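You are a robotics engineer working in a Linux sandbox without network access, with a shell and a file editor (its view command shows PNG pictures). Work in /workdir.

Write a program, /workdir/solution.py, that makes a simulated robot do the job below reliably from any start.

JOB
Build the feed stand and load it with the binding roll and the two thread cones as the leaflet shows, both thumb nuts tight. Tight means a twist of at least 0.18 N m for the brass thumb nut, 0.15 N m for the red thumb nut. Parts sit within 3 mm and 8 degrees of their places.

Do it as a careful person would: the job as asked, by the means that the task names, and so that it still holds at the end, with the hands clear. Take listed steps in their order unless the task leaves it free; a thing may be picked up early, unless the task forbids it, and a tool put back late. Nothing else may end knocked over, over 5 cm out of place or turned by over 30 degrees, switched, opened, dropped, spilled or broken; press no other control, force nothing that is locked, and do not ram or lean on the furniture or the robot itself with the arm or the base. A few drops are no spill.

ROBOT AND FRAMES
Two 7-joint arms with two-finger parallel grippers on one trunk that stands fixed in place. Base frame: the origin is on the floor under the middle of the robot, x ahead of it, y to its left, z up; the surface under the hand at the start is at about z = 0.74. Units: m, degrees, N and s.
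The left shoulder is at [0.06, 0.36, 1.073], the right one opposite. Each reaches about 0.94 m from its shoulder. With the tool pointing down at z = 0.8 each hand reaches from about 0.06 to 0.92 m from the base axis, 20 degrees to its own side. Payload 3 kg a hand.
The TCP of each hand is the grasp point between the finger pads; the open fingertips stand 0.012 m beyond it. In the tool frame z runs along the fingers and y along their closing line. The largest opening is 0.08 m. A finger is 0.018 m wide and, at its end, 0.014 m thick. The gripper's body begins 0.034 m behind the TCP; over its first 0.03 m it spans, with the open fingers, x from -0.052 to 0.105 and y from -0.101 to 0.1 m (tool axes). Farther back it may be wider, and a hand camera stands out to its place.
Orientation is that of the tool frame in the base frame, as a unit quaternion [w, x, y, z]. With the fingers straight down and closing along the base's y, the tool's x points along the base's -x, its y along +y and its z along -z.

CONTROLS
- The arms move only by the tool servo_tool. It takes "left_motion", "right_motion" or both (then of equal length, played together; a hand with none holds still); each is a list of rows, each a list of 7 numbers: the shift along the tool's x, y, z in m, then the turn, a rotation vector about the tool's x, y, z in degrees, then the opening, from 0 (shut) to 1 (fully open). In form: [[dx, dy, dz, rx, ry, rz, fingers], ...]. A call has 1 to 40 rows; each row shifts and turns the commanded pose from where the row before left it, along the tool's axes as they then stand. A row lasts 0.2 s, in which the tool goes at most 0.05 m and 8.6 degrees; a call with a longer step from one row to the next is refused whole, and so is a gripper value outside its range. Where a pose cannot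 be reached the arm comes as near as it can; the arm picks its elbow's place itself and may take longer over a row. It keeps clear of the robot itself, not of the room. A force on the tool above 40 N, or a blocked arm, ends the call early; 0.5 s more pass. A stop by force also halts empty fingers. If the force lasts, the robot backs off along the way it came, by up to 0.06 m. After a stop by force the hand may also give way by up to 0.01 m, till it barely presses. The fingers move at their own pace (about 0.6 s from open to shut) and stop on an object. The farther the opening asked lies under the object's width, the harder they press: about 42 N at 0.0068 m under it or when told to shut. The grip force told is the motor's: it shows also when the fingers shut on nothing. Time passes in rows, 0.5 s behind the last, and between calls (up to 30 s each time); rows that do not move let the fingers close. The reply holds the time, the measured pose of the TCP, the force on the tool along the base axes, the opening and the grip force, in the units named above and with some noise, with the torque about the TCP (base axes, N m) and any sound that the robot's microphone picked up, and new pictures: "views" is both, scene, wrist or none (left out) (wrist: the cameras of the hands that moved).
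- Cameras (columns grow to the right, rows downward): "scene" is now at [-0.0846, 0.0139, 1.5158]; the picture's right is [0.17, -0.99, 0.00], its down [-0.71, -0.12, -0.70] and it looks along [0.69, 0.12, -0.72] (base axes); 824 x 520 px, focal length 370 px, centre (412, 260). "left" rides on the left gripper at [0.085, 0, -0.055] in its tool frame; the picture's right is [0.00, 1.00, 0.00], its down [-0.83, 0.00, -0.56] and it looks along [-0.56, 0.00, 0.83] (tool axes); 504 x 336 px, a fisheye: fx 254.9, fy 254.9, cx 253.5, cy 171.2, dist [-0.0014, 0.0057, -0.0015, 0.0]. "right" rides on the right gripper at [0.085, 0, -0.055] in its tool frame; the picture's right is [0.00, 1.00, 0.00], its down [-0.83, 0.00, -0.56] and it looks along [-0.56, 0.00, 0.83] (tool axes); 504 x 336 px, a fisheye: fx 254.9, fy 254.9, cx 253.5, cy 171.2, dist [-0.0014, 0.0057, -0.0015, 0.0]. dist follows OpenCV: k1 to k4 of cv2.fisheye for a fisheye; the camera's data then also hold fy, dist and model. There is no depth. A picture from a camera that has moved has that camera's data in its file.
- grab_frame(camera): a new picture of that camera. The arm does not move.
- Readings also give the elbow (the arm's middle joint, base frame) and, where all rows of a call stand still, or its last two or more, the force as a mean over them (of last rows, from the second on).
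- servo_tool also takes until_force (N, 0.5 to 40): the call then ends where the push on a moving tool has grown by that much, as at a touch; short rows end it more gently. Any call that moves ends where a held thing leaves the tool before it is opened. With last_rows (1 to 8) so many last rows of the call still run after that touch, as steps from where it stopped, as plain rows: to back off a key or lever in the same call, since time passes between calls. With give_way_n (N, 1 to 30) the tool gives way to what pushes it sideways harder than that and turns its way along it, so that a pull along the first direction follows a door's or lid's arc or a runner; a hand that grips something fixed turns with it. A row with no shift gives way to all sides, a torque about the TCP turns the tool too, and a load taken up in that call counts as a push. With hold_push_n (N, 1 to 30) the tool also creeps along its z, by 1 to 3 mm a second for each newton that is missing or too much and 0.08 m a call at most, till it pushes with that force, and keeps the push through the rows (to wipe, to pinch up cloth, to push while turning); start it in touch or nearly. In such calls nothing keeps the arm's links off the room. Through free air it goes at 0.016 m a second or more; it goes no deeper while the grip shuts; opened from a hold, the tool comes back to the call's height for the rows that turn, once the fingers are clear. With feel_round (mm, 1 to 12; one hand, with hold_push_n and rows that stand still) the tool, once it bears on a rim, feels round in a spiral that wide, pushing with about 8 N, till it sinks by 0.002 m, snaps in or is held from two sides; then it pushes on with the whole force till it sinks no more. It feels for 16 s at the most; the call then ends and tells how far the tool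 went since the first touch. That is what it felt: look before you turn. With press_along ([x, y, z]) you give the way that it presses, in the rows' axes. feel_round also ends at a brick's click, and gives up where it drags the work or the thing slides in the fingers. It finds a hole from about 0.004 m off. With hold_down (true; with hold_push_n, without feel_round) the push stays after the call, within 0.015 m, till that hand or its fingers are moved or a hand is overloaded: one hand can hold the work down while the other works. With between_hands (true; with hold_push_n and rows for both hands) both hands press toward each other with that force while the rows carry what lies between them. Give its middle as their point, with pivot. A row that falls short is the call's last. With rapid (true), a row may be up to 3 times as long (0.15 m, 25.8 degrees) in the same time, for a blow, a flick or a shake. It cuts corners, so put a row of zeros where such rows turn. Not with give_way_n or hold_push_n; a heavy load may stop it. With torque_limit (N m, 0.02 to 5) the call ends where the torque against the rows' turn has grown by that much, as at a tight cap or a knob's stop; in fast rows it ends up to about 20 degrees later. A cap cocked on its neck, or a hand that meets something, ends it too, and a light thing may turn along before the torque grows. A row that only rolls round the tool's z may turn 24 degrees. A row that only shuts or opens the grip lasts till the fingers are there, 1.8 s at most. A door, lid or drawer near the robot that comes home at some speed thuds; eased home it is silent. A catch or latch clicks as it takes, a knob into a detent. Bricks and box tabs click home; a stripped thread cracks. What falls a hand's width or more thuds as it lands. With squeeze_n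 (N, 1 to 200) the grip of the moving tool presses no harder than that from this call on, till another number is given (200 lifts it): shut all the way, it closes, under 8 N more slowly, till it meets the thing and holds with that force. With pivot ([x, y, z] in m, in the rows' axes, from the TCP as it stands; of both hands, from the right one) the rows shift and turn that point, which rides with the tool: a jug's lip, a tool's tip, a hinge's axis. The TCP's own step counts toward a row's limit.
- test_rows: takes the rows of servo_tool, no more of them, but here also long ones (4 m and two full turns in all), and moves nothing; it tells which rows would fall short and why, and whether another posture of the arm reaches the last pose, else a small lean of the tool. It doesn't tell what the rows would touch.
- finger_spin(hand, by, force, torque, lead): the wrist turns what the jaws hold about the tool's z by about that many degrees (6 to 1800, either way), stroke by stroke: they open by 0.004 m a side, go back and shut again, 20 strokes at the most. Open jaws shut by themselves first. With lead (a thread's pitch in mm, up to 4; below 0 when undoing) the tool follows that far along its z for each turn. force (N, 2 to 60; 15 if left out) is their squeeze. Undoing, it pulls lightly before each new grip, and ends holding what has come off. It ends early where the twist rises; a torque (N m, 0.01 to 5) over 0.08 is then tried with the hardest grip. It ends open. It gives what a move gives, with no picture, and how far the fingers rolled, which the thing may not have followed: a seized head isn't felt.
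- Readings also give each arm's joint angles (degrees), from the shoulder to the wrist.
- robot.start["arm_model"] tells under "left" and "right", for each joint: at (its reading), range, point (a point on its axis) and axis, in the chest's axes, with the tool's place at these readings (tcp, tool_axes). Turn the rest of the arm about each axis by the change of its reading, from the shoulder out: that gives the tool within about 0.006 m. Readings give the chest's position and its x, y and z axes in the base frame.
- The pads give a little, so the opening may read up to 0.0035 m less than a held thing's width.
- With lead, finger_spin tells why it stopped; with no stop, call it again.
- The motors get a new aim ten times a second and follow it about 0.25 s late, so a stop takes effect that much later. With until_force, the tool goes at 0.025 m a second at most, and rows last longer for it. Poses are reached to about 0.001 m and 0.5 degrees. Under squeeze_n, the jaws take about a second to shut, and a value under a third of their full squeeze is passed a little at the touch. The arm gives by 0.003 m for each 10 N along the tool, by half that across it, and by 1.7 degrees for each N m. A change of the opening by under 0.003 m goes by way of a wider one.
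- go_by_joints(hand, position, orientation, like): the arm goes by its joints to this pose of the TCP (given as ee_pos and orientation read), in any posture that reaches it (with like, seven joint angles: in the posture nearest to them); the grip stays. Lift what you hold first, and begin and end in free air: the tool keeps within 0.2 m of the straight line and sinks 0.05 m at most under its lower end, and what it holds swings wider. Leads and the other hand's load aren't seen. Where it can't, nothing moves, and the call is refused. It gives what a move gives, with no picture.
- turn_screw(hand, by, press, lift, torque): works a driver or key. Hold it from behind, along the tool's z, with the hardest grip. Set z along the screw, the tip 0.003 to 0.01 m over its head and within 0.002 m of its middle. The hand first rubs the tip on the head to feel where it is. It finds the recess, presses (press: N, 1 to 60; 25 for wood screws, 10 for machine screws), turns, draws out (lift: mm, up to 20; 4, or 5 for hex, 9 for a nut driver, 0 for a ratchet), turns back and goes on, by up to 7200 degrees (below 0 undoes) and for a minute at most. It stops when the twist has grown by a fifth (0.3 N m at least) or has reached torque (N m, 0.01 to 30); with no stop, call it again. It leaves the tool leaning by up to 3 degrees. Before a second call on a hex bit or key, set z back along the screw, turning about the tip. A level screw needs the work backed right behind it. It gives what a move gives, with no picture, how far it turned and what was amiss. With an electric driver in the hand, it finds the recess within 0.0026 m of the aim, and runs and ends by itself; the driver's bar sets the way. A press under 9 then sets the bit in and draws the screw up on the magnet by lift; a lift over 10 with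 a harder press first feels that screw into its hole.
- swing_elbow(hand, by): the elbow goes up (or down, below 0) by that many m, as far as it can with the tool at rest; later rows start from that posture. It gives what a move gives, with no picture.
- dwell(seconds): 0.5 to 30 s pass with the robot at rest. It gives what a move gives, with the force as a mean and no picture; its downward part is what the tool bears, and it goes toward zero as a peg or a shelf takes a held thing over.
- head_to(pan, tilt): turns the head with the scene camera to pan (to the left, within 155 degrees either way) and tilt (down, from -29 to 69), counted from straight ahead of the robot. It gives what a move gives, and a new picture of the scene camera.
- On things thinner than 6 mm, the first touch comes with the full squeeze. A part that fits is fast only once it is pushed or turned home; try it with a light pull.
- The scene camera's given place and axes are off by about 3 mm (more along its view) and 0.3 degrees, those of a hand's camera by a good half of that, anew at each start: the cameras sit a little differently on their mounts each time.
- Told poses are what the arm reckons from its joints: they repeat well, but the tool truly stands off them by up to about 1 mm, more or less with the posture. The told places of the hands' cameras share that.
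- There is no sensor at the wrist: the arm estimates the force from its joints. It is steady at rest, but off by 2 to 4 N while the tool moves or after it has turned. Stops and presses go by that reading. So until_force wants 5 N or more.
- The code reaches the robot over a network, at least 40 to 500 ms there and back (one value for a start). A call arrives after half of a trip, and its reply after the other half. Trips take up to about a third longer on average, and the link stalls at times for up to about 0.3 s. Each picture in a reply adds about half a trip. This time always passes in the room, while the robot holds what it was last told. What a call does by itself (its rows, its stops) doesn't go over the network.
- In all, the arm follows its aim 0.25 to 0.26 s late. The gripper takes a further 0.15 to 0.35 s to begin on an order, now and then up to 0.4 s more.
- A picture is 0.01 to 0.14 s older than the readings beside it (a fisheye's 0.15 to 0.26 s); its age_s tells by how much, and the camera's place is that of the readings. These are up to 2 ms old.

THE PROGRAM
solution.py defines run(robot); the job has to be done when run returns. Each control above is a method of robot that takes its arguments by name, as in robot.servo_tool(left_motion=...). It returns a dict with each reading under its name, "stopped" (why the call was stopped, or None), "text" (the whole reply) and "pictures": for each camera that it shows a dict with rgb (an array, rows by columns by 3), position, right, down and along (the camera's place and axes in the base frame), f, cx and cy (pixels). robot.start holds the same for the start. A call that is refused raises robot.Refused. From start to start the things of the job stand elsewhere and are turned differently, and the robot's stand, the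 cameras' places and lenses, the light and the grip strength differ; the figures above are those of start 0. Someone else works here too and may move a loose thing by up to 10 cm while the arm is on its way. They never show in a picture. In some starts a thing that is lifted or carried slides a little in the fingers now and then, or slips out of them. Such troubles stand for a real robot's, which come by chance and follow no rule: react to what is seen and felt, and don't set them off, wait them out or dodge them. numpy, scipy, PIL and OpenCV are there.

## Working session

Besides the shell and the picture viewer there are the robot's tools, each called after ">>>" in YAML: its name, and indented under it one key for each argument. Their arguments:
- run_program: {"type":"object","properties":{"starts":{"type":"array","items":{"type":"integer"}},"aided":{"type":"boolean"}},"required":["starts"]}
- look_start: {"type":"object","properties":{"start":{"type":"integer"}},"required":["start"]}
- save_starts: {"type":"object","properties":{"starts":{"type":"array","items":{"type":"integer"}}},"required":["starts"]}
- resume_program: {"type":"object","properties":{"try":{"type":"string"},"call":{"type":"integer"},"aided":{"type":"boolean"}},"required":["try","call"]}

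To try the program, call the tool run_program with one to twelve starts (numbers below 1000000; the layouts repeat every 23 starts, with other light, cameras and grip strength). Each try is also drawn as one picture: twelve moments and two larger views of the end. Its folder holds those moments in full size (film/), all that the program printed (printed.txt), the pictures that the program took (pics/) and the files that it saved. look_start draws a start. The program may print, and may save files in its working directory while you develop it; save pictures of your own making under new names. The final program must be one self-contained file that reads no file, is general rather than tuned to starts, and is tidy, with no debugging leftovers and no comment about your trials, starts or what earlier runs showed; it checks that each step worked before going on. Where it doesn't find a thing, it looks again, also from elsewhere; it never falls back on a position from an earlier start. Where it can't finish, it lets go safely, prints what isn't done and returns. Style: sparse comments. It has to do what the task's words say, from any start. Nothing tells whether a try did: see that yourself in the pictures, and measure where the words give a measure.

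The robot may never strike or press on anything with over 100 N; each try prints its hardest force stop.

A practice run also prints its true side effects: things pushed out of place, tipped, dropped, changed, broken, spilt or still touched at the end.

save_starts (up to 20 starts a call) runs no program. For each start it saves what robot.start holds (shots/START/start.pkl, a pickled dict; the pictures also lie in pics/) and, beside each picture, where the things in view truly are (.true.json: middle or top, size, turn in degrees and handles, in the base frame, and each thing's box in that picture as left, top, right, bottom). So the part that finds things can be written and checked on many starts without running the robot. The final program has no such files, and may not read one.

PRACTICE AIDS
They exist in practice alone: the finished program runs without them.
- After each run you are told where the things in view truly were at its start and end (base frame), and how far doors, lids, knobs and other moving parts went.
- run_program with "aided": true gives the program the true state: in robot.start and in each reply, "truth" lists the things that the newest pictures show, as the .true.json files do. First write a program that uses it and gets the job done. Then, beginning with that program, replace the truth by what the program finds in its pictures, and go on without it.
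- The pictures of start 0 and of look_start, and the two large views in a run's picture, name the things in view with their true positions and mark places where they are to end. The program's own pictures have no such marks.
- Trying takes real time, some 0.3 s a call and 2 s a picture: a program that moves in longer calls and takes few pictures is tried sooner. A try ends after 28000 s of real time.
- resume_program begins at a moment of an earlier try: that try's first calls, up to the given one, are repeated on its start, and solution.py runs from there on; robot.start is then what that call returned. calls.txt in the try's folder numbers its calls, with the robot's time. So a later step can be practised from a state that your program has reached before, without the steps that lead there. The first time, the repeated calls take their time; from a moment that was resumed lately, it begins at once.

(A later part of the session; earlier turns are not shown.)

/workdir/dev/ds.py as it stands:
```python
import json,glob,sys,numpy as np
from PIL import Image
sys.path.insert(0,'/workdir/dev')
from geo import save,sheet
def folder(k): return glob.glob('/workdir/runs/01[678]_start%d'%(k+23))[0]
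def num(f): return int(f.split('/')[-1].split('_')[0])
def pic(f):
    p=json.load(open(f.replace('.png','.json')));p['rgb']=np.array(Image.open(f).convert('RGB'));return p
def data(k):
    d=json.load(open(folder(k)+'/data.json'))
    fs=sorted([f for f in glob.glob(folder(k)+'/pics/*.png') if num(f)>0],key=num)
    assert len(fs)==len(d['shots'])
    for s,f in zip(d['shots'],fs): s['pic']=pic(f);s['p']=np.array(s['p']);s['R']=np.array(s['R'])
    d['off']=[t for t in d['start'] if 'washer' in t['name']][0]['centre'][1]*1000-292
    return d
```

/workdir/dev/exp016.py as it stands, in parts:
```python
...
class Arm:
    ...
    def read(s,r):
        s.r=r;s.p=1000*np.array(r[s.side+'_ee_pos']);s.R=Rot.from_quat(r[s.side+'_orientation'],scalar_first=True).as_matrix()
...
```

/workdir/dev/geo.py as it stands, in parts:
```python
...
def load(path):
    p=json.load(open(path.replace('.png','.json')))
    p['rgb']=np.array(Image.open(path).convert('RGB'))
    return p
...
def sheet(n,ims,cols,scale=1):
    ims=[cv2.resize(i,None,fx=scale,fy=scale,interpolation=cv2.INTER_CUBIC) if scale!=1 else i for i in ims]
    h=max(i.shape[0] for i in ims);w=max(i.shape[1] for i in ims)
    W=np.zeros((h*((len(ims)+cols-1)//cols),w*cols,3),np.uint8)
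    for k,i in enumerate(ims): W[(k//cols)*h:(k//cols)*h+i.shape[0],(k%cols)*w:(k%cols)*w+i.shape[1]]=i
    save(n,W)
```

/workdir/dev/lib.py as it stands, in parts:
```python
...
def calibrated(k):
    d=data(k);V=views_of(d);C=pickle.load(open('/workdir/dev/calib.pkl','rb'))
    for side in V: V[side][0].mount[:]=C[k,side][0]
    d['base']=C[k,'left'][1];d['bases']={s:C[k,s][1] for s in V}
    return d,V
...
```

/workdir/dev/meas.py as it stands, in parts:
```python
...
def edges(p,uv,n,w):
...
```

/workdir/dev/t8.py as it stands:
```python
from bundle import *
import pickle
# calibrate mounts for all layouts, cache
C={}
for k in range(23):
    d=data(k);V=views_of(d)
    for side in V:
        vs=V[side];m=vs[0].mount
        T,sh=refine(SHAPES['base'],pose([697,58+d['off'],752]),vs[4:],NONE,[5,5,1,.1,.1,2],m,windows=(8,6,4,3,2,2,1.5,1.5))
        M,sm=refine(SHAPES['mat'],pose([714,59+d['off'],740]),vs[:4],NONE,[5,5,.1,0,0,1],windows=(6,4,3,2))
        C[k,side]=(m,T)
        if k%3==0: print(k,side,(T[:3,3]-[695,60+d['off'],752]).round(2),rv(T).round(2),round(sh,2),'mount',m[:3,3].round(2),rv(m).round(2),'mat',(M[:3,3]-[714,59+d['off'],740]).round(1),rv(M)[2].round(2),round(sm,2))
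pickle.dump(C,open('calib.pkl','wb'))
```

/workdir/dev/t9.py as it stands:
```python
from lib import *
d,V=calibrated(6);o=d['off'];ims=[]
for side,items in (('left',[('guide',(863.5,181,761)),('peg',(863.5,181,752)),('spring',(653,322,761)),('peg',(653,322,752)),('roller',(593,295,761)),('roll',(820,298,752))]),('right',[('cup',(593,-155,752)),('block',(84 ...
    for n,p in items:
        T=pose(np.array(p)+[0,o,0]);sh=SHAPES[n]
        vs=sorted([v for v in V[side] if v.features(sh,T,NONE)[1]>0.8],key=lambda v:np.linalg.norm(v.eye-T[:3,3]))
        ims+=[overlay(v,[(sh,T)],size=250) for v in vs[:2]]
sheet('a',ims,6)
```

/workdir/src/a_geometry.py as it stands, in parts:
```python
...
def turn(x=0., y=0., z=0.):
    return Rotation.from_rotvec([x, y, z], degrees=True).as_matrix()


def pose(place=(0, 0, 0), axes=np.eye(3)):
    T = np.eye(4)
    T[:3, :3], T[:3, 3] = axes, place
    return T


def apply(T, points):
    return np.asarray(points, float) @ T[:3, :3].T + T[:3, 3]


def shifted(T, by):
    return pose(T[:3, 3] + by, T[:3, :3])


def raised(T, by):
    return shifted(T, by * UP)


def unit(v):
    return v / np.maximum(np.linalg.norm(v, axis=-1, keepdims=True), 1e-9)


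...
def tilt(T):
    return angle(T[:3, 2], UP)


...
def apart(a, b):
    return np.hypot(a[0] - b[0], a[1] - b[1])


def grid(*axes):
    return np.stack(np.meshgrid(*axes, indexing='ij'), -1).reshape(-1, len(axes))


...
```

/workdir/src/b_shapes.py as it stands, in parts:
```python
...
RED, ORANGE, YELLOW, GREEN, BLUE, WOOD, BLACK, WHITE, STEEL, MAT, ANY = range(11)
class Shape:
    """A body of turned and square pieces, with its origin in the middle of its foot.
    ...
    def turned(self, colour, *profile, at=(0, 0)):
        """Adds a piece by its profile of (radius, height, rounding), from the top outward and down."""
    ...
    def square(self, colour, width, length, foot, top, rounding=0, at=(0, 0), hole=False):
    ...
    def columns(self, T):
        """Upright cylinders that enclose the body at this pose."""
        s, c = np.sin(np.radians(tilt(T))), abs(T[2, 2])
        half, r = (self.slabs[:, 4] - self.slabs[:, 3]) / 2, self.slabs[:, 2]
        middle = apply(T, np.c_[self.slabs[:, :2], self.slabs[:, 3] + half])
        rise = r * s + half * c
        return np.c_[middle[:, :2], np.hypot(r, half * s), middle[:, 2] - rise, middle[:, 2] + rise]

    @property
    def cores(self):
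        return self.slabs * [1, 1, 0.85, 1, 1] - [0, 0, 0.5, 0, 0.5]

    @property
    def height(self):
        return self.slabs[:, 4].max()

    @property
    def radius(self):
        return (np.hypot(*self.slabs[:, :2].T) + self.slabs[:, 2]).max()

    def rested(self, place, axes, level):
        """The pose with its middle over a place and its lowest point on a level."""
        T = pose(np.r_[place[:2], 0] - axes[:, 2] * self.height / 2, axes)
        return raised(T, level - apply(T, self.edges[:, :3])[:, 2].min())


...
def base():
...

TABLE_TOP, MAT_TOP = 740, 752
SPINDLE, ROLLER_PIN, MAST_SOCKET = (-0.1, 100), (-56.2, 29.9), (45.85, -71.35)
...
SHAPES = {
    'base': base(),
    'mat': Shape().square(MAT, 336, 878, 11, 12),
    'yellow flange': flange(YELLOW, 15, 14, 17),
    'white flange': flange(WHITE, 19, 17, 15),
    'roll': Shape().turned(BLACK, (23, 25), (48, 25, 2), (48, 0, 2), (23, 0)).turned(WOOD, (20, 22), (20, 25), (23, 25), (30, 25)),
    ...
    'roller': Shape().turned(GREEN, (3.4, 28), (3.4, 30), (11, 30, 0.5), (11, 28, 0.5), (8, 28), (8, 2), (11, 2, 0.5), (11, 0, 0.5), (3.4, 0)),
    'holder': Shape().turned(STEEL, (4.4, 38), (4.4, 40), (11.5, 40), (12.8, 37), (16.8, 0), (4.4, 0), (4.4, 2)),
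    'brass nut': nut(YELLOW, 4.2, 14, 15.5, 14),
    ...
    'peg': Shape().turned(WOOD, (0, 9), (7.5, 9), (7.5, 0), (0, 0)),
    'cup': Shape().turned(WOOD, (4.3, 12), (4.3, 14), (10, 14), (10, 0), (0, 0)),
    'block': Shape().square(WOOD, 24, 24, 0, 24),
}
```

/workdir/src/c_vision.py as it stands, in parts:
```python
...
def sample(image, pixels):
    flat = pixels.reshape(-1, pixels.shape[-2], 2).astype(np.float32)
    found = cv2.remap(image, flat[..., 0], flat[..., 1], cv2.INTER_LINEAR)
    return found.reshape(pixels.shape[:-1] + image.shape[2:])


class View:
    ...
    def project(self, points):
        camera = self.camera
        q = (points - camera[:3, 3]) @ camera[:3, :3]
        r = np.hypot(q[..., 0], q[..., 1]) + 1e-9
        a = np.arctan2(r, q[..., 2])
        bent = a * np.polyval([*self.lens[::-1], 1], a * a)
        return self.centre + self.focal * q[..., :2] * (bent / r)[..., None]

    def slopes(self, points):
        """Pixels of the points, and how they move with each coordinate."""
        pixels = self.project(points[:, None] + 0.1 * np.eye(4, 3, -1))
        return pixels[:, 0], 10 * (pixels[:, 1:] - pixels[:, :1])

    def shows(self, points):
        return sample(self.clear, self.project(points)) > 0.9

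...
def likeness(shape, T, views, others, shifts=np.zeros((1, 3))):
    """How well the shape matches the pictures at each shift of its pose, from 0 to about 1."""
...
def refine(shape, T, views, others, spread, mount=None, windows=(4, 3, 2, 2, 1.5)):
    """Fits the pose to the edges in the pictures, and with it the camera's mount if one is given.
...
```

View /workdir/pics/a.png

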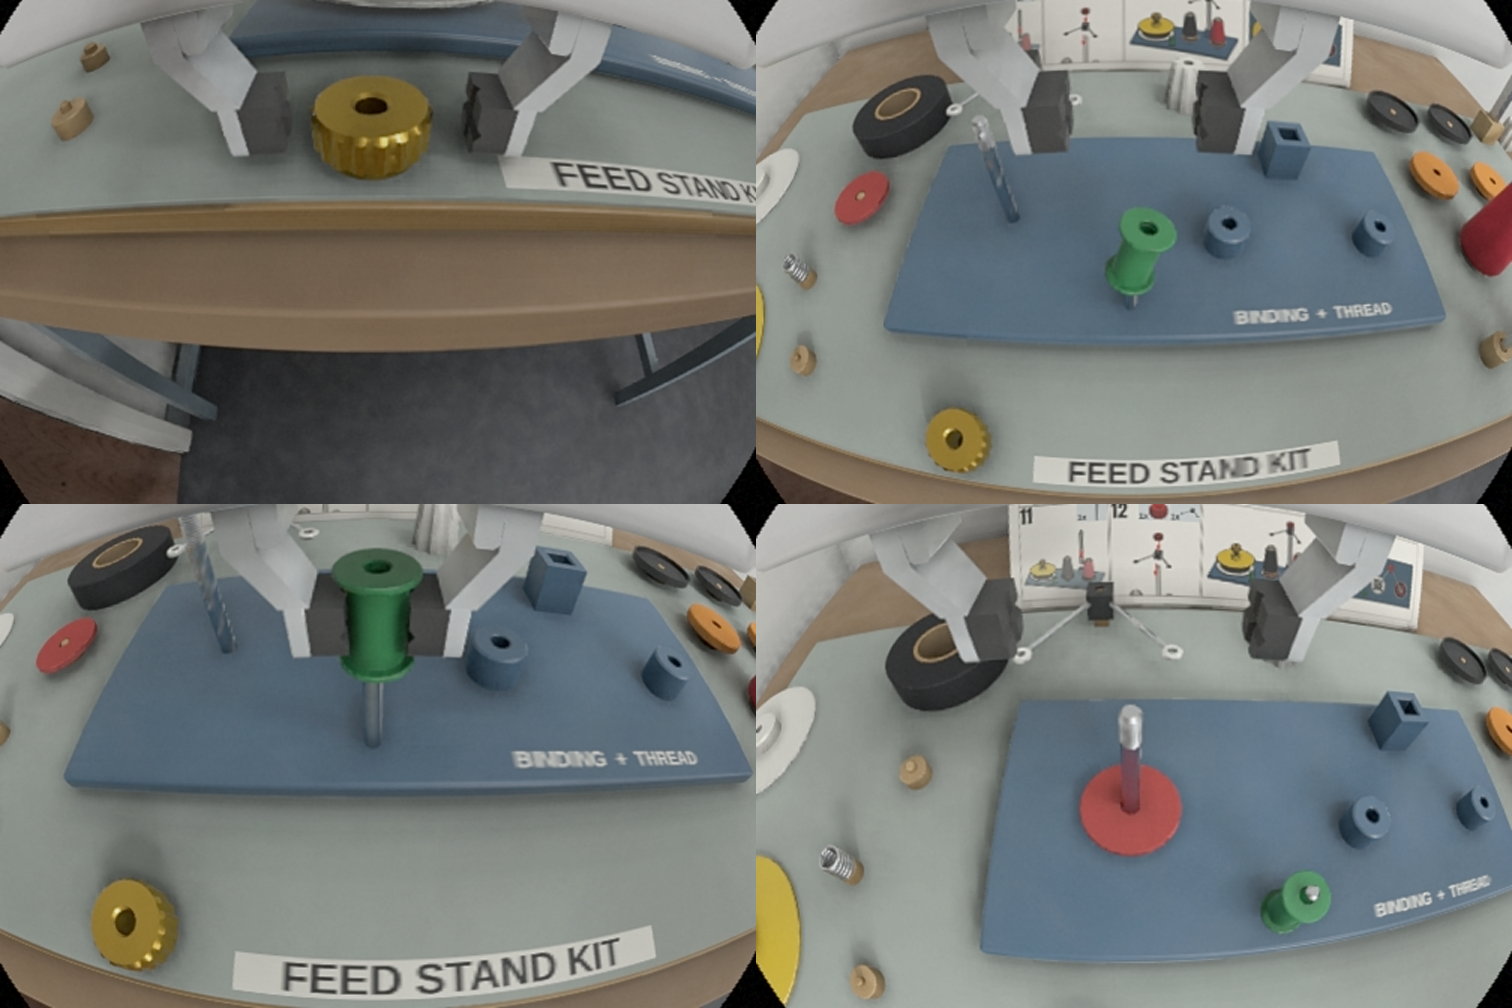

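```bash
cd /workdir; sed -i 's/return self.slabs\[:, 4\].max()/return self.edges[:, 2].max()/' src/b_shapes.py; cd dev; time python t8.py && python t9.py
```

```text
0 left [-0.07 -0.66 -0.08] [ 0.03 -0.01  0.18] 0.79 mount [ 1.13 -0.42 -0.9 ] [-0.05  0.17 -0.11] mat [1.9 0.  0. ] 0.2 0.53
0 right [ 0.57 -0.71 -0.18] [-0.01 -0.06 -0.1 ] 0.8 mount [0.94 0.53 0.01] [-0.11  0.07  0.03] mat [ 2.6 -0.2 -0. ] -0.13 0.6
3 left [-0.49  0.23 -0.3 ] [ 0.07 -0.01  0.05] 0.74 mount [-0.98 -0.24 -3.2 ] [ 0.02 -0.05 -0.06] mat [ 1.4  1.3 -0. ] 0.19 0.5
3 right [ 0.14 -1.21 -0.13] [-0.09  0.   -0.3 ] 0.76 mount [0.63 2.6  1.38] [-0.05 -0.41  0.4 ] mat [ 2.2 -0.7  0. ] -0.32 0.6
6 left [-0.63 -1.07  0.65] [-0.09  0.07  0.02] 0.79 mount [ 1.2  -0.91  2.76] [-0.09 -0.07 -0.18] mat [ 0.7 -0.6  0. ] -0.03 0.62
6 right [-0.43 -0.35 -0.32] [-0.03 -0.02 -0.08] 0.78 mount [ 1.68 -0.99 -2.29] [-0.1  -0.15  0.2 ] mat [ 1.4  0.2 -0. ] -0.08 0.62
9 left [ 1.91  0.71 -0.52] [ 0.01 -0.02  0.37] 0.7 mount [-0.17  1.18 -1.8 ] [ 0.    0.11 -0.27] mat [ 4.4  2.4 -0. ] 0.51 0.43
9 right [ 1.43  0.98 -0.19] [-0.07 -0.04 -0.33] 0.77 mount [ 1.66  0.08 -1.14] [-0.   -0.28  0.48] mat [ 3.9  1.6 -0. ] -0.4 0.44
12 left [ 0.51 -1.02  0.46] [-0.04 -0.02  0.14] 0.72 mount [-0.5  -0.97  1.58] [-0.03  0.03 -0.17] mat [ 2.4 -0.2  0. ] 0.37 0.51
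12 right [ 0.52 -0.66  0.34] [-0.09 -0.    0.04] 0.76 mount [0.81 0.13 2.24] [-0.06 -0.07 -0.01] mat [ 1.7 -0.3  0.1] 0.06 0.61
15 left [-0.39  1.06 -0.14] [-0.03  0.08  0.15] 0.78 mount [-1.08 -0.21 -0.71] [ 0.03 -0.07  0.08] mat [ 1.2  2.  -0. ] 0.25 0.5
15 right [-0.4   1.25  0.55] [0.09 0.04 0.14] 0.83 mount [ 0.99 -3.04  0.71] [ 0.1  -0.14 -0.08] mat [0.6 2.4 0. ] 0.12 0.61
18 left [-0.39 -0.71 -0.09] [-0.04  0.02  0.21] 0.78 mount [ 1.11 -0.16 -0.33] [ 0.03 -0.05  0.13] mat [ 1.4 -0.3 -0. ] 0.31 0.51
18 right [-0.74 -0.77  0.39] [-0.05  0.04  0.14] 0.75 mount [2.1  0.42 1.92] [-0.23 -0.1   0.01] mat [-0.5  0.2  0.1] 0.16 0.54
21 left [0.17 0.57 0.41] [-0.08 -0.1   0.16] 0.71 mount [-0.04 -0.16  2.07] [-0.03 -0.06 -0.11] mat [1.9 1.3 0. ] 0.13 0.63
21 right [-0.28  0.49 -0.94] [-0.09 -0.05 -0.24] 0.77 mount [ 0.69 -0.1  -4.56] [ 0.18 -0.35  0.16] mat [ 1.1  1.1 -0.1] -0.21 0.54
real	0m30.265s
user	0m29.793s
sys	0m0.580s
```

View /workdir/pics/a.png

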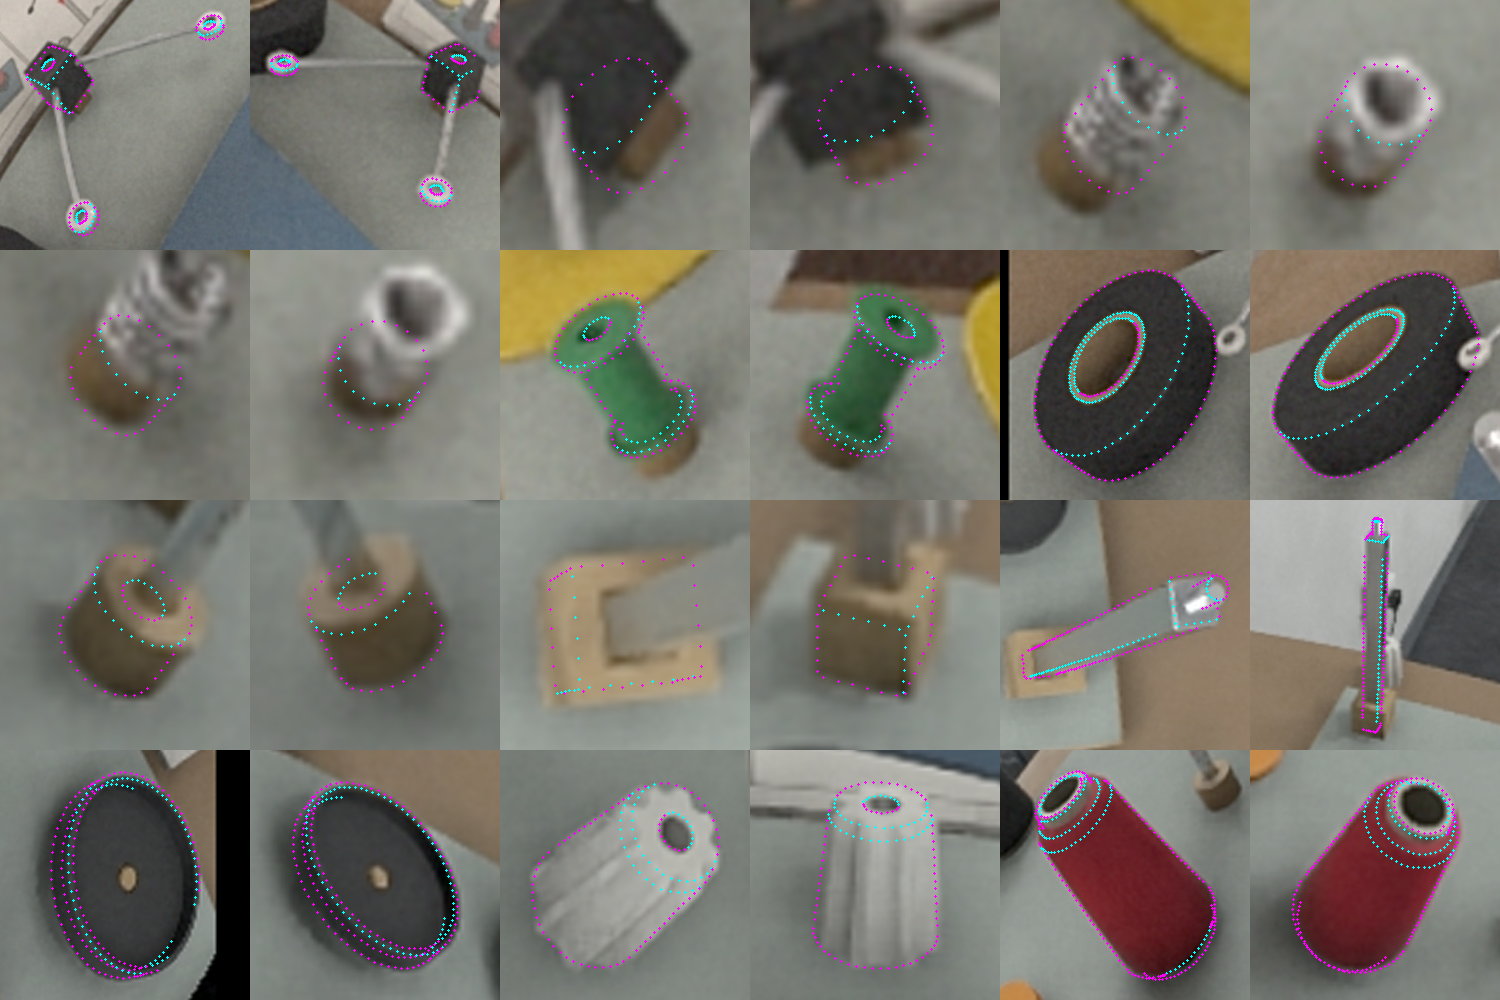

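```bash
cd /workdir; python - <<'E'
s=open('src/b_shapes.py').read()
s=s.replace("(4.3, 12), (4.3, 14), (10, 14), (10, 0), (0, 0)","(4.3, 14), (4.3, 16), (10.3, 16), (10.3, 0), (0, 0)").replace("WOOD, 24, 24, 0, 24","WOOD, 26, 26, 0, 28")
s=s.replace("'mat': Shape().square(MAT, 336, 878, 11, 12)","'mat': Shape().square(MAT, 336, 878, 11, 12)")
open('src/b_shapes.py','w').write(s)
E
cat > src/d_bench.py <<'E'

# ---------------------------------------------------------------- the bench

KIT = ['yellow flange', 'white flange', 'roll', 'red cone', 'black cone', 'pad', 'pad', 'washer', 'plate', 'plate',
       'roller', 'guide', 'mast', 'holder', 'holder', 'brass nut', 'red nut', 'pin', 'pin', 'spring']
STANDS = {'pin': 'cup', 'mast': 'block'}
LEVELS = np.array([TABLE_TOP, MAT_TOP, PEG_TOP])


class Thing:
    def __init__(self, name, T=None):
        self.name, self.shape, self.T = name, SHAPES[name], T
        self.seated = False

    @property
    def middle(self):
        return apply(self.T, UP * self.shape.height / 2)


def slab_distance(points, T, half, top):
    q = apply(np.linalg.inv(T), points)
    out = np.maximum(abs(q[..., :2]) - half, 0)
    above = points[..., 2] - top
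    return np.where(out.any(-1), np.hypot(np.hypot(out[..., 0], out[..., 1]), np.maximum(above, 0)), above)


class Bench:
    """What is known of the table and the things on it."""

    def __init__(self):
        self.base, self.mat = Thing('base'), None
        self.parts, self.stands = [Thing(name) for name in KIT], []

    def things(self, *but):
        return [t for t in [self.base] + self.parts + self.stands if t.T is not None and t not in but]

    def columns(self, *but):
        return np.vstack([np.zeros((0, 5))] + [t.shape.columns(t.T) for t in self.things(*but)])

    def screens(self, *but):
        """Cylinders that hide what is behind them."""
        return np.vstack([np.zeros((0, 5))] + [t.shape.columns(t.T) for t in self.things(*but) if t not in self.stands])

    def inside_mat(self, place):
        """How far a place lies inside the mat's edge, and the way out there."""
        q = apply(np.linalg.inv(self.mat), place)[:2]
        k = np.argmin(MAT_HALF - abs(q))
        return MAT_HALF[k] - abs(q[k]), self.mat[:3, k] * np.sign(q[k])

    def hints(self, colour, radius, height, views, known, count):
        """The places where the pictures agree best on a blob of a colour that no known thing explains."""
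        xs, ys = np.arange(-200, 280, 2.5), np.arange(-510, 510, 2.5)
        spots = apply(self.mat, grid(xs, ys, [height + MAT_TOP - TABLE_TOP])).reshape(len(xs), len(ys), 3)
        total, weight = 0, 0.3
        for view in views:
            free = view.clear.copy()
            for thing in known:
                if thing is not self.base:
                    outline = view.project(apply(thing.T, thing.shape.edges[:, :3]))
                    cv2.fillConvexPoly(free, cv2.convexHull(outline.astype(np.int32)), 0)
            pixels = view.project(spots)
            trust = sample(free, pixels) * np.minimum(1, 300 / np.linalg.norm(spots - view.eye, axis=2)) ** 2
            total, weight = total + trust * view.colour(pixels, colour), weight + trust
        seen = total / weight
        seen = cv2.GaussianBlur(seen, (0, 0), radius / 5) - 0.7 * cv2.GaussianBlur(seen, (0, 0), radius / 1.5)
        leaflet = self.leaflet_distance(spots) < radius / 2
        seen[leaflet | hidden_under(spots, known)] = -1
        for _ in range(count):
            place = spots[np.unravel_index(seen.argmax(), seen.shape)]
            yield place, seen.max()
            seen[np.linalg.norm(spots - place, axis=2) < 1.3 * radius + 8] = -1

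    def leaflet_distance(self, points):
        x, y, z = np.moveaxis(apply(np.linalg.inv(self.mat), points), -1, 0)
        before = (184 + 0.56 * (z - 5) - x) * 0.87
        return np.linalg.norm(np.maximum([before, abs(y + 4) - 213, z - 266], 0), axis=0)

    def attitudes(self, shape, place):
        """Ways in which a thing may rest at a place, with the levels that it may rest on: the usual ones first."""
        headings = [0] if shape.round else [0, -10, 10]
        depth, out = self.inside_mat(place)
        usual = [(turn(z=a), LEVELS) for a in headings]
        if abs(depth) < shape.radius + shape.height / 3:
            leans = (10,) if shape.radius > 40 else (12, 25, 45)
            usual += [(turn(*np.cross(UP, out) * a), LEVELS[:1] + [0, 3]) for a in leans]
        rare = [(turn(z=a) @ turn(x=180), LEVELS[:2]) for a in headings]
        if shape.height > 0.8 * shape.radius:
            lying = 90 + (shape.taper if shape.round else 0)
            rare += [(turn(z=a) @ turn(y=lying), LEVELS[:2]) for a in range(0, 360, 15 if shape.height > 60 else 30)]
        if not shape.round:
            rare += [(turn(z=a), LEVELS[1:]) for a in range(20, 350, 10)]
        return usual, rare

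    def match(self, thing, place, views, attitudes):
        """The best of these attitudes near a place: its score and pose."""
        shape, others = thing.shape, self.screens(thing)
        views = nearest(views, place, 6)
        step = np.clip(shape.radius / 6, 2.5, 4)
        line, tried = np.arange(-4, 5) * step, []
        for axes, levels in attitudes:
            T, shifts = shape.rested(place, axes, 0), grid(line, line, levels - MAT_TOP)
            scores = likeness(shape, raised(T, MAT_TOP), views, others, shifts)
            tried.append((scores.max(), shifted(T, shifts[scores.argmax()] + UP * MAT_TOP)))
        found = []
        for _, T in sorted(tried, key=first, reverse=True)[:3]:
            loose = 0.5 if tilt(T) < 1 else 6
            T, _ = refine(shape, T, views, others, [4, 4, 2, loose, loose, 6], windows=(4, 3, 2, 2))
            found.append((likeness(shape, T, views, others)[0], T))
        return max(found, key=first)

    def find(self, thing, views):
        shape = thing.shape
        thing.T, found = None, []
        hints = self.hints(shape.colour, shape.girth, min(shape.height / 2 + 3, 35), views, self.things(), 4)
        for place, strength in hints:
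            usual, rare = self.attitudes(shape, place)
            found.append(self.match(thing, place, views, usual) + (strength, place, 'usual'))
            if found[-1][0] < 0.7 or thing.name == 'holder':
                found.append(self.match(thing, place, views, rare) + (strength, place, 'rare'))
        thing.T = max(found, key=first)[1]
        return found


def hidden_under(spots, things):
    covered = np.zeros(spots.shape[:-1], bool)
    for thing in things:
        for x, y, r, _, _ in thing.shape.columns(thing.T):
            covered |= np.hypot(spots[..., 0] - x, spots[..., 1] - y) < r
    return covered


def first(pair):
    return pair[0]


def nearest(views, place, count):
    showing = [view for view in views if view.shows(np.array([place]))[0]]
    return sorted(showing, key=lambda view: np.linalg.norm(view.eye - place))[:count]
E
python - <<'E'
s=open('/workdir/src/b_shapes.py').read()
s=s.replace("TABLE_TOP, MAT_TOP = 740, 752","TABLE_TOP, MAT_TOP, PEG_TOP = 740, 752, 761\nMAT_HALF = np.array([168, 439])")
s=s.replace("    def rested(self",'''    @property
    def girth(self):
        return self.slabs[:, 2].max()

    @property
    def colour(self):
        return self.edges[0, 13]

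    @property
    def taper(self):
        return max([np.degrees(np.arcsin(n[1])) for _, a, b, n, _ in self.walls if a[1] - b[1] > 30], default=0)

    def rested(self''')
s=s.replace("""        T = pose(np.r_[place[:2], 0] - axes""","""        T = pose(np.r_[place[:2], 0] - axes""")
open('/workdir/src/b_shapes.py','w').write(s)
E
cd dev; cat >> lib.py <<'E'
TRUE={'washer':'washer','white flange':'white','roll':'binding','yellow flange':'yellow','spring':'spring','roller':'roller','pin':'spool pin','plate':'plate','pad':'foam','holder':'holder','black cone':'black thread','red cone':'red thread'}
def true_err(d,name,T):
    mid=apply(T,UP*SHAPES[name].height/2)
    if name=='mast': return np.linalg.norm(mid-[845,-338+d['off'],842]),0
    if name=='guide': return np.linalg.norm(mid-[863.5,181+d['off'],772]),0
    if name not in TRUE: return -1,0
    return min((np.linalg.norm(mid-1000*np.array(t['centre'])),t['tilt']) for t in d['start'] if TRUE[name] in t['name'])
E
cat > t10.py <<'E'
from lib import *
import time
for k in map(int,sys.argv[1:]):
    d,V=calibrated(k);b=Bench();b.base.T=d['base'];b.mat=pose([715.5,59.5+d['off'],740])
    views=V['left'][:5]+V['right'][:5]
    print('layout',k)
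    for t in b.parts:
        t0=time.time();f=b.find(t,views)
        print('  %-13s %.1fs'%(t.name,time.time()-t0),' '.join('%s%.2f/%.2f(%d,t%d)'%(x[4][0],x[0],x[2],true_err(d,t.name,x[1])[0],tilt(x[1])) for x in f),t.middle.round())
E
python t10.py 0
```

```text
layout 0
  yellow flange 0.6s u0.89/0.60(1,t0) u0.49/0.11(498,t2) r0.14/0.11(480,t177) u0.31/0.10(62,t0) r0.23/0.10(63,t177) u0.17/0.02(72,t0) r0.18/0.02(73,t176) [614. 488. 761.]
  white flange  0.7s u0.90/0.58(1,t0) u0.36/0.31(881,t0) r0.37/0.31(902,t173) u0.32/0.18(926,t0) r0.35/0.18(931,t176) u0.35/0.18(283,t0) r0.26/0.18(307,t177) [779. 449. 760.]
  roll          1.0s u0.94/0.50(0,t0) u0.31/0.43(480,t16) r0.33/0.43(456,t173) u0.31/0.42(534,t15) r0.38/0.42(565,t171) u0.32/0.36(681,t0) r0.36/0.36(680,t175) [820. 297. 765.]
  red cone      3.0s u0.88/0.62(1,t0) u0.40/0.39(608,t0) r0.41/0.39(594,t103) u0.35/0.20(22,t0) r0.38/0.20(34,t95) u0.24/0.14(398,t26) r0.27/0.14(403,t177) [ 665. -317.  797.]
  black cone    2.8s u0.78/0.54(1,t0) u0.45/0.53(204,t0) r0.51/0.53(220,t101) u0.48/0.47(127,t0) r0.52/0.47(143,t97) u0.45/0.45(305,t0) r0.49/0.45(314,t95) [ 922. -359.  784.]
  pad           0.5s u1.02/0.65(1,t0) u1.01/0.65(1,t0) u0.21/0.08(240,t0) r0.22/0.08(241,t177) u0.13/0.02(732,t0) r0.13/0.02(732,t179) [ 747. -169.  765.]
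  pad           0.5s u1.01/0.66(1,t0) u0.21/0.08(240,t0) r0.22/0.08(241,t177) u0.13/0.02(732,t0) r0.13/0.02(732,t179) u0.43/0.02(30,t0) r0.42/0.02(32,t161) [ 747. -257.  765.]
  washer        0.7s u1.12/0.64(0,t0) u0.40/0.34(661,t48) r0.37/0.34(664,t168) u1.12/0.02(0,t0) u0.10/0.01(739,t0) r0.09/0.01(760,t177) [720. 291. 763.]
  plate         1.1s u0.75/0.60(2,t0) u0.81/0.59(1,t0) u0.46/0.34(353,t45) r0.38/0.34(350,t165) u0.34/0.33(315,t0) r0.43/0.33(301,t177) [ 836. -169.  764.]
  plate         1.0s u0.75/0.63(2,t0) u0.46/0.34(353,t45) r0.38/0.34(350,t165) u0.34/0.33(315,t0) r0.43/0.33(301,t177) u0.32/0.33(391,t0) r0.40/0.33(389,t173) [ 836. -258.  764.]
  roller        0.9s u0.93/0.63(1,t0) u0.43/0.14(15,t0) r0.51/0.14(15,t91) u0.80/0.05(4,t0) u0.90/0.01(2,t0) [593. 294. 776.]
  guide         3.0s u0.99/0.59(1,t0) u0.24/0.46(674,t9) r0.33/0.46(667,t0) u0.22/0.41(681,t0) r0.36/0.41(671,t0) u0.23/0.40(693,t0) r0.33/0.40(677,t0) [863. 181. 774.]
  mast          6.4s u0.33/0.51(238,t0) r0.37/0.51(244,t178) u0.57/0.46(215,t24) r0.44/0.46(211,t176) u0.42/0.44(371,t0) r0.51/0.44(396,t90) u0.17/0.41(220,t0) r0.40/0.41(231,t101) [ 932. -141.  823.]
  holder        1.5s u0.58/0.45(178,t0) r0.64/0.45(178,t99) u0.63/0.45(12,t31) r0.78/0.45(2,t93) u0.49/0.43(214,t0) r0.55/0.43(214,t94) u0.50/0.42(259,t0) r0.55/0.42(248,t94) [ 839. -413.  754.]
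  holder        1.6s u0.58/0.45(178,t0) r0.64/0.45(178,t99) u0.49/0.43(214,t0) r0.55/0.43(214,t94) u0.50/0.42(259,t0) r0.55/0.42(248,t94) u0.56/0.41(235,t43) r0.58/0.41(231,t97) [ 668. -462.  751.]
  brass nut     1.3s u0.95/0.69(-1,t0) u0.00/0.09(-1,t0) r0.54/0.09(-1,t89) u0.56/0.07(-1,t0) r0.64/0.07(-1,t94) u0.58/0.07(-1,t13) r0.65/0.07(-1,t81) [837.  43. 759.]
  red nut       1.5s u0.96/0.65(-1,t0) u0.64/0.02(-1,t0) r0.65/0.02(-1,t174) u0.63/0.02(-1,t0) r0.63/0.02(-1,t175) u0.08/0.01(-1,t0) r0.08/0.01(-1,t90) [ 597. -362.  760.]
  pin           3.6s u0.51/0.47(226,t0) r0.51/0.47(226,t178) u0.43/0.43(331,t0) r0.53/0.43(325,t87) u0.50/0.42(227,t0) r0.51/0.42(227,t175) u0.51/0.41(324,t0) r0.57/0.41(327,t81) [912. -94. 748.]
  pin           3.5s u0.51/0.47(226,t0) r0.51/0.47(226,t178) u0.38/0.43(332,t0) r0.29/0.43(329,t93) u0.50/0.42(227,t0) r0.51/0.42(227,t175) u0.51/0.41(328,t0) r0.24/0.41(333,t89) [ 815. -111.  781.]
  spring        1.6s u0.59/0.53(441,t0) r0.62/0.53(443,t87) u0.59/0.53(627,t0) r0.65/0.53(615,t94) u0.53/0.47(205,t0) r0.51/0.47(199,t89) u0.56/0.46(780,t0) r0.60/0.46(779,t90) [ 689. -293.  758.]
```

```bash
cd /workdir; python - <<'E'
s=open('src/d_bench.py').read()
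a=s.index('    def hints');b=s.index('    def leaflet_distance')
s=s[:a]+'''    def open_ground(self, view):
        """The pixels that look at the table, with no known thing in the way."""
        camera = np.linalg.inv(self.mat) @ view.camera
        eye, rays = camera[:3, 3], view.rays() @ camera[:3, :3].T
        x, y, _ = np.moveaxis(eye - rays * eye[2] / np.minimum(rays[..., 2:], -1e-3), -1, 0)
        ground = (x > TABLE_FRONT) & (x < 375) & (abs(y) < TABLE_HALF)
        facing = np.array([1, 0, -LEAFLET_LEAN])
        _, y, z = np.moveaxis(eye + rays * ((LEAFLET_FOOT - eye @ facing) / np.maximum(rays @ facing, 1e-3))[..., None], -1, 0)
        ground &= (abs(y + 4) > LEAFLET_HALF + 6) | (z < -5)
        free = view.clear * cv2.resize(ground.astype(np.float32), view.clear.shape[::-1])
        for thing in self.things(self.base, *self.stands):
            outline = cv2.convexHull(view.project(apply(thing.T, thing.shape.edges[:, :3])).astype(np.int32))
            cv2.fillConvexPoly(free, outline, 0)
            cv2.polylines(free, [outline], True, 0, 3)
        return free

    def hints(self, colour, radius, height, views, count):
        """The places where the pictures agree best on an unexplained blob of a colour."""
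        xs, ys = np.arange(TABLE_FRONT, 280, 2.5), np.arange(-TABLE_HALF, TABLE_HALF, 2.5)
        spots = apply(self.mat, grid(xs, ys, [height + MAT_TOP - TABLE_TOP])).reshape(len(xs), len(ys), 3)
        total, weight = 0, 0.3
        for view in views:
            pixels = view.project(spots)
            trust = sample(self.open_ground(view), pixels) * np.minimum(1, 300 / np.linalg.norm(spots - view.eye, axis=2)) ** 2
            total, weight = total + trust * view.colour(pixels, colour), weight + trust
        seen = total / weight
        self.debug = seen
        seen = cv2.GaussianBlur(seen, (0, 0), radius / 5) - 0.7 * cv2.GaussianBlur(seen, (0, 0), radius / 1.5)
        seen[(self.leaflet_distance(spots) < radius / 2) | hidden_under(spots, self.things(*self.stands))] = -1
        for _ in range(count):
            place = spots[np.unravel_index(seen.argmax(), seen.shape)]
            yield place, seen.max()
            seen[np.linalg.norm(spots - place, axis=2) < 1.3 * radius + 8] = -1

'''+s[b:]
s=s.replace("before = (184 + 0.56 * (z - 5) - x) * 0.87","before = (LEAFLET_FOOT + LEAFLET_LEAN * z - x) / np.hypot(1, LEAFLET_LEAN)").replace("abs(y + 4) - 213","abs(y + 4) - LEAFLET_HALF")
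s=s.replace("views, self.things(), 4)","views, 4)")
s=s.replace("STANDS = {","TABLE_FRONT, TABLE_HALF = -195, 507\nLEAFLET_FOOT, LEAFLET_LEAN, LEAFLET_HALF = 181, 0.56, 212\nSTANDS = {")
open('src/d_bench.py','w').write(s)
s=open('src/c_vision.py').read()
s=s.replace("    def slopes(self",'''    def rays(self):
        """Directions of every other pixel, in the camera's axes."""
        rows, columns = (np.arange(0.5, n, 2) for n in self.clear.shape)
        bent = (np.stack(np.meshgrid(columns, rows), -1) - self.centre) / self.focal
        a = np.linalg.norm(bent, axis=2, keepdims=True)
        return np.dstack([unit(bent) * np.sin(a), np.cos(a)])

    def slopes(self''')
open('src/c_vision.py','w').write(s)
E
cd dev; cat > t11.py <<'E'
from lib import *
ims=[]
for k in (0,12,16,18):
    d,V=calibrated(k);b=Bench();b.base.T=d['base'];b.mat=pose([715.5,59.5+d['off'],740])
    views=V['left'][:5]+V['right'][:5]
    for t in b.parts[:12]: b.find(t,views)
    for c,h in ((WHITE,30),(WHITE,20),(STEEL,35),(WOOD,14)):
        list(b.hints(c,10,h,views,1));im=(255*b.debug).clip(0,255).astype(np.uint8)[::-1,::-1];ims.append(np.dstack([im]*3))
sheet('a',ims,4)
E
python t11.py
```

```text
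(no output)
```

View /workdir/pics/a.png

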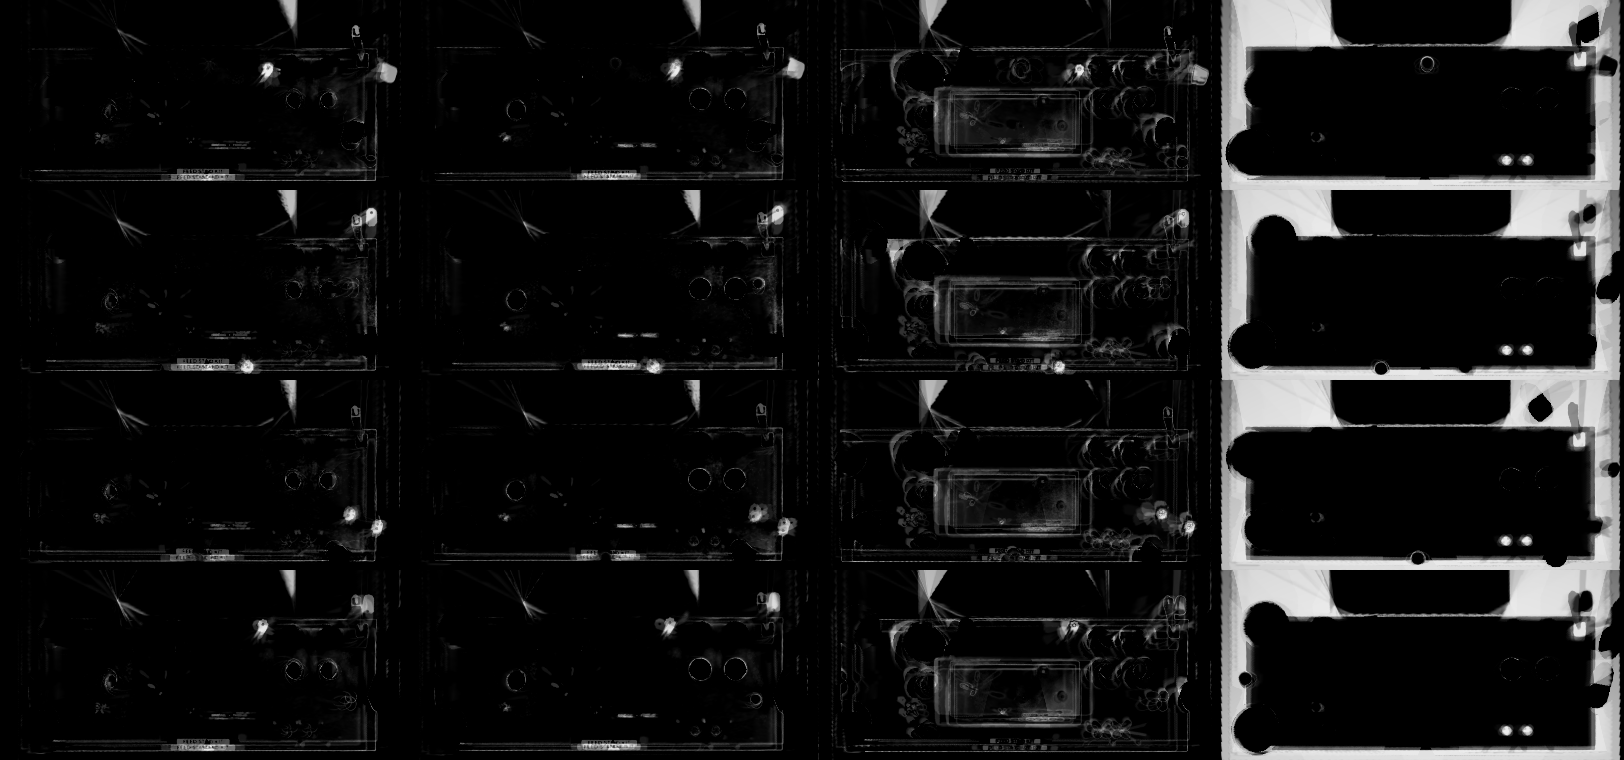

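```bash
cd /workdir; python - <<'E'
s=open('src/d_bench.py').read()
a=s.index('    def find(self');b=s.index('def hidden_under')
s=s[:a]+'''    def find(self, thing, views):
        shape = thing.shape
        thing.T, found = None, []
        places = [stand.T[:3, 3] for stand in self.stands if stand.name == STANDS.get(thing.name) and not any(apart(t.T[:3, 3], stand.T[:3, 3]) < 5 for t in self.things(*self.stands))]
        for colour, radius, height, count in CUES.get(thing.name, [(shape.colour, shape.girth, min(shape.height / 2 + 3, 35), 3)]):
            places += [place for place, _ in self.hints(colour, radius, height, views, count)]
        for place in places:
            usual, rare = self.attitudes(shape, place)
            found.append(self.match(thing, place, views, usual) + (0, place, 'usual'))
            if thing.name == 'holder' or (found[-1][0] < 0.7 and thing.name in ('pin', 'spring', 'mast')):
                found.append(self.match(thing, place, views, rare) + (0, place, 'rare'))
        thing.T = max(found, key=first)[1]
        return found


'''+s[b:]
s=s.replace("STANDS = {","CUES = {'holder': [(WHITE, 14, 28, 5)], 'spring': [(WHITE, 8, 22, 6)], 'pin': [(STEEL, 6, 4, 2)], 'mast': [(STEEL, 8, 6, 2)],\n        'cup': [(WOOD, 10, 12, 3)], 'block': [(WOOD, 13, 22, 3)]}\nSTANDS = {",1)
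s=s.replace("        self.debug = seen\n","        if colour == WOOD:\n            seen *= slab_distance(spots, self.mat, MAT_HALF - 12, 1000) < 0\n")
open('src/d_bench.py','w').write(s)
s=open('src/b_shapes.py').read()
s=s.replace("'holder': Shape().turned(STEEL, (4.4, 38), (4.4, 40), (11.5, 40), (12.8, 37), (16.8, 0), (4.4, 0), (4.4, 2)),","'holder': Shape().turned(WHITE, (4.4, 38), (4.4, 40), (11.5, 40), (12.8, 37), (16.8, 0), (4.4, 0), (4.4, 2)),")
open('src/b_shapes.py','w').write(s)
E
cd dev; cat > t10.py <<'E'
from lib import *
import time
out={}
for k in map(int,sys.argv[1:]):
    d,V=calibrated(k);b=Bench();b.base.T=d['base'];b.mat=pose([715.5,59.5+d['off'],740])
    views=V['left'][:5]+V['right'][:5]
    b.stands=[Thing(n) for n in ('block','cup','cup')]
    for t in b.parts[:12]+b.stands+b.parts[12:]:
        t0=time.time();f=b.find(t,views)
        out.setdefault(t.name,[]).append((k,[(x[4][0],x[0],true_err(d,t.name,x[1]),tilt(x[1]),apply(x[1],UP*t.shape.height/2)) for x in f],time.time()-t0))
    pickle.dump([(t.name,t.T) for t in b.parts+b.stands],open('/tmp/found%d.pkl'%k,'wb'))
pickle.dump(out,open('/tmp/det%s.pkl'%sys.argv[1],'wb'))
E
cat > t10s.py <<'E'
import pickle,glob,numpy as np
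O={}
for f in glob.glob('/tmp/det*.pkl'):
    for n,l in pickle.load(open(f,'rb')).items(): O.setdefault(n,[]).extend(l)
for n,L in O.items():
    best=[];false=[];bad=[]
    for k,f,t in L:
        b=max(f,key=lambda x:x[1]);best.append(b[1])
        if b[2][0]>3.5 or (b[2][0]>=0 and abs(b[3]-b[2][1])>6) or (b[2][0]<0 and b[3]>3): bad.append('%d:%s%.2f e%d t%d/%d'%(k,b[0],b[1],b[2][0],b[3],b[2][1]))
        false+=[x[1] for x in f if np.linalg.norm(x[4]-b[4])>25 and not 0<=x[2][0]<25 and not(n=='cup' and x[1]>0.7)]
    print('%-13s best %.2f..%.2f med %.2f false max %.2f  %.1fs'%(n,min(best),max(best),np.median(best),max(false,default=0),np.mean([t for _,_,t in L])),bad)
E
export OMP_NUM_THREADS=1 OPENBLAS_NUM_THREADS=1; (python t10.py $(seq 0 2 22) & python t10.py $(seq 1 2 22); wait); python t10s.py
```

```text
yellow flange best 0.83..0.89 med 0.87 false max 0.49  0.7s []
white flange  best 0.79..0.90 med 0.85 false max 0.43  0.8s ['10:u0.84 e4 t10/10']
roll          best 0.91..0.96 med 0.93 false max 0.36  0.8s []
red cone      best 0.69..0.92 med 0.87 false max 0.40  0.9s ['4:u0.86 e3 t0/0']
black cone    best 0.47..0.86 med 0.83 false max 0.53  0.9s ['11:u0.80 e4 t0/0', '19:u0.47 e18 t0/0', '18:u0.76 e4 t0/0']
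pad           best 0.95..1.05 med 1.00 false max 0.52  0.6s []
washer        best 1.07..1.12 med 1.11 false max 0.51  0.5s []
plate         best 0.68..0.82 med 0.77 false max 0.67  0.8s []
roller        best 0.86..0.94 med 0.90 false max 0.08  0.5s []
guide         best 0.90..0.99 med 0.94 false max 0.42  1.2s ['10:u0.91 e4 t0/0']
block         best 0.79..0.90 med 0.85 false max 0.39  0.8s []
cup           best 0.85..0.92 med 0.89 false max 0.69  0.5s []
mast          best 0.42..0.58 med 0.52 false max 0.49  6.4s ['1:u0.54 e8 t0/0', '3:u0.58 e11 t0/0', '5:u0.55 e12 t0/0', '7:u0.55 e9 t0/0', '11:u0.52 e10 t0/0', '13:u0.54 e12 t0/0', '15:u0.52 e11 t0/0', '17:u0.55 e11 t0/0', '19:u0.48 e14 t0/0', '21:u0.49 e12 t0/0', '0:u0.50 e9 t0/0', '2:u0.53 e11 t0/0', '4:u0.54 e10 t0/0', '8:u0.49 e8 t0/0', '10:u0.51 e12 t0/0', '12:u0.42 e3 t0/0', '14:u0.44 e11 t0/0', '16:u0.55 e10 t0/0', '18:u0.55 e9 t0/0', '20:u0.51 e11 t0/0', '22:u0.54 e12 t0/0']
holder        best 0.70..0.98 med 0.80 false max 0.67  3.3s ['13:u0.80 e3 t0/0', '15:r0.70 e11 t98/96', '0:r0.71 e5 t106/96', '18:r0.75 e5 t99/96']
brass nut     best 0.81..1.00 med 0.92 false max 0.71  0.7s ['3:u0.92 e-1 t39/0', '17:u0.82 e-1 t21/0', '19:u0.83 e-1 t40/0', '2:u1.00 e-1 t48/0']
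red nut       best 0.81..1.05 med 0.98 false max 0.72  0.6s ['5:u1.04 e-1 t38/0', '15:u0.99 e-1 t21/0', '6:u1.03 e-1 t34/0']
pin           best 0.38..0.50 med 0.44 false max 0.47  3.2s ['1:r0.46 e167 t89/0', '3:u0.38 e159 t21/0', '5:u0.39 e288 t13/0', '5:u0.39 e157 t19/0', '7:u0.41 e288 t13/0', '9:u0.43 e289 t13/0', '11:r0.47 e168 t86/0', '13:u0.41 e158 t14/0', '15:r0.49 e0 t179/0', '15:u0.39 e159 t20/0', '17:u0.45 e5 t0/0', '17:u0.40 e287 t12/0', '19:r0.40 e145 t175/0', '19:u0.44 e147 t13/0', '21:r0.50 e154 t86/0', '0:r0.48 e1 t179/0', '0:r0.42 e169 t91/0', '2:r0.42 e145 t174/0', '4:r0.47 e1 t179/0', '4:u0.40 e288 t13/0', '6:r0.42 e297 t95/0', '8:u0.41 e157 t14/0', '10:r0.45 e1 t179/0', '10:r0.40 e296 t174/0', '12:r0.48 e1 t179/0', '12:r0.47 e151 t87/0', '14:r0.49 e171 t91/0', '14:r0.48 e0 t179/0', '16:r0.45 e1 t179/0', '16:r0.39 e296 t174/0', '18:u0.39 e157 t13/0', '20:u0.46 e4 t0/0', '20:u0.41 e289 t13/0', '22:u0.44 e287 t12/0']
spring        best 0.51..0.87 med 0.79 false max 0.81  2.8s ['1:r0.70 e558 t175/0', '3:r0.51 e226 t85/0', '5:r0.66 e553 t172/0', '7:u0.80 e343 t0/0', '9:u0.55 e221 t0/0', '11:u0.82 e217 t0/0', '13:u0.72 e218 t0/0', '15:u0.74 e217 t0/0', '17:u0.83 e344 t0/0', '19:r0.79 e340 t87/0', '21:u0.81 e217 t0/0', '0:u0.82 e219 t0/0', '2:u0.83 e218 t16/0', '4:u0.78 e343 t0/0', '6:u0.80 e343 t10/0', '8:r0.59 e331 t92/0', '10:u0.81 e217 t0/0', '12:u0.87 e219 t0/0', '14:u0.79 e219 t0/0', '16:u0.80 e342 t0/0', '18:u0.67 e268 t0/0', '20:u0.79 e342 t0/0', '22:u0.85 e344 t0/0']
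```

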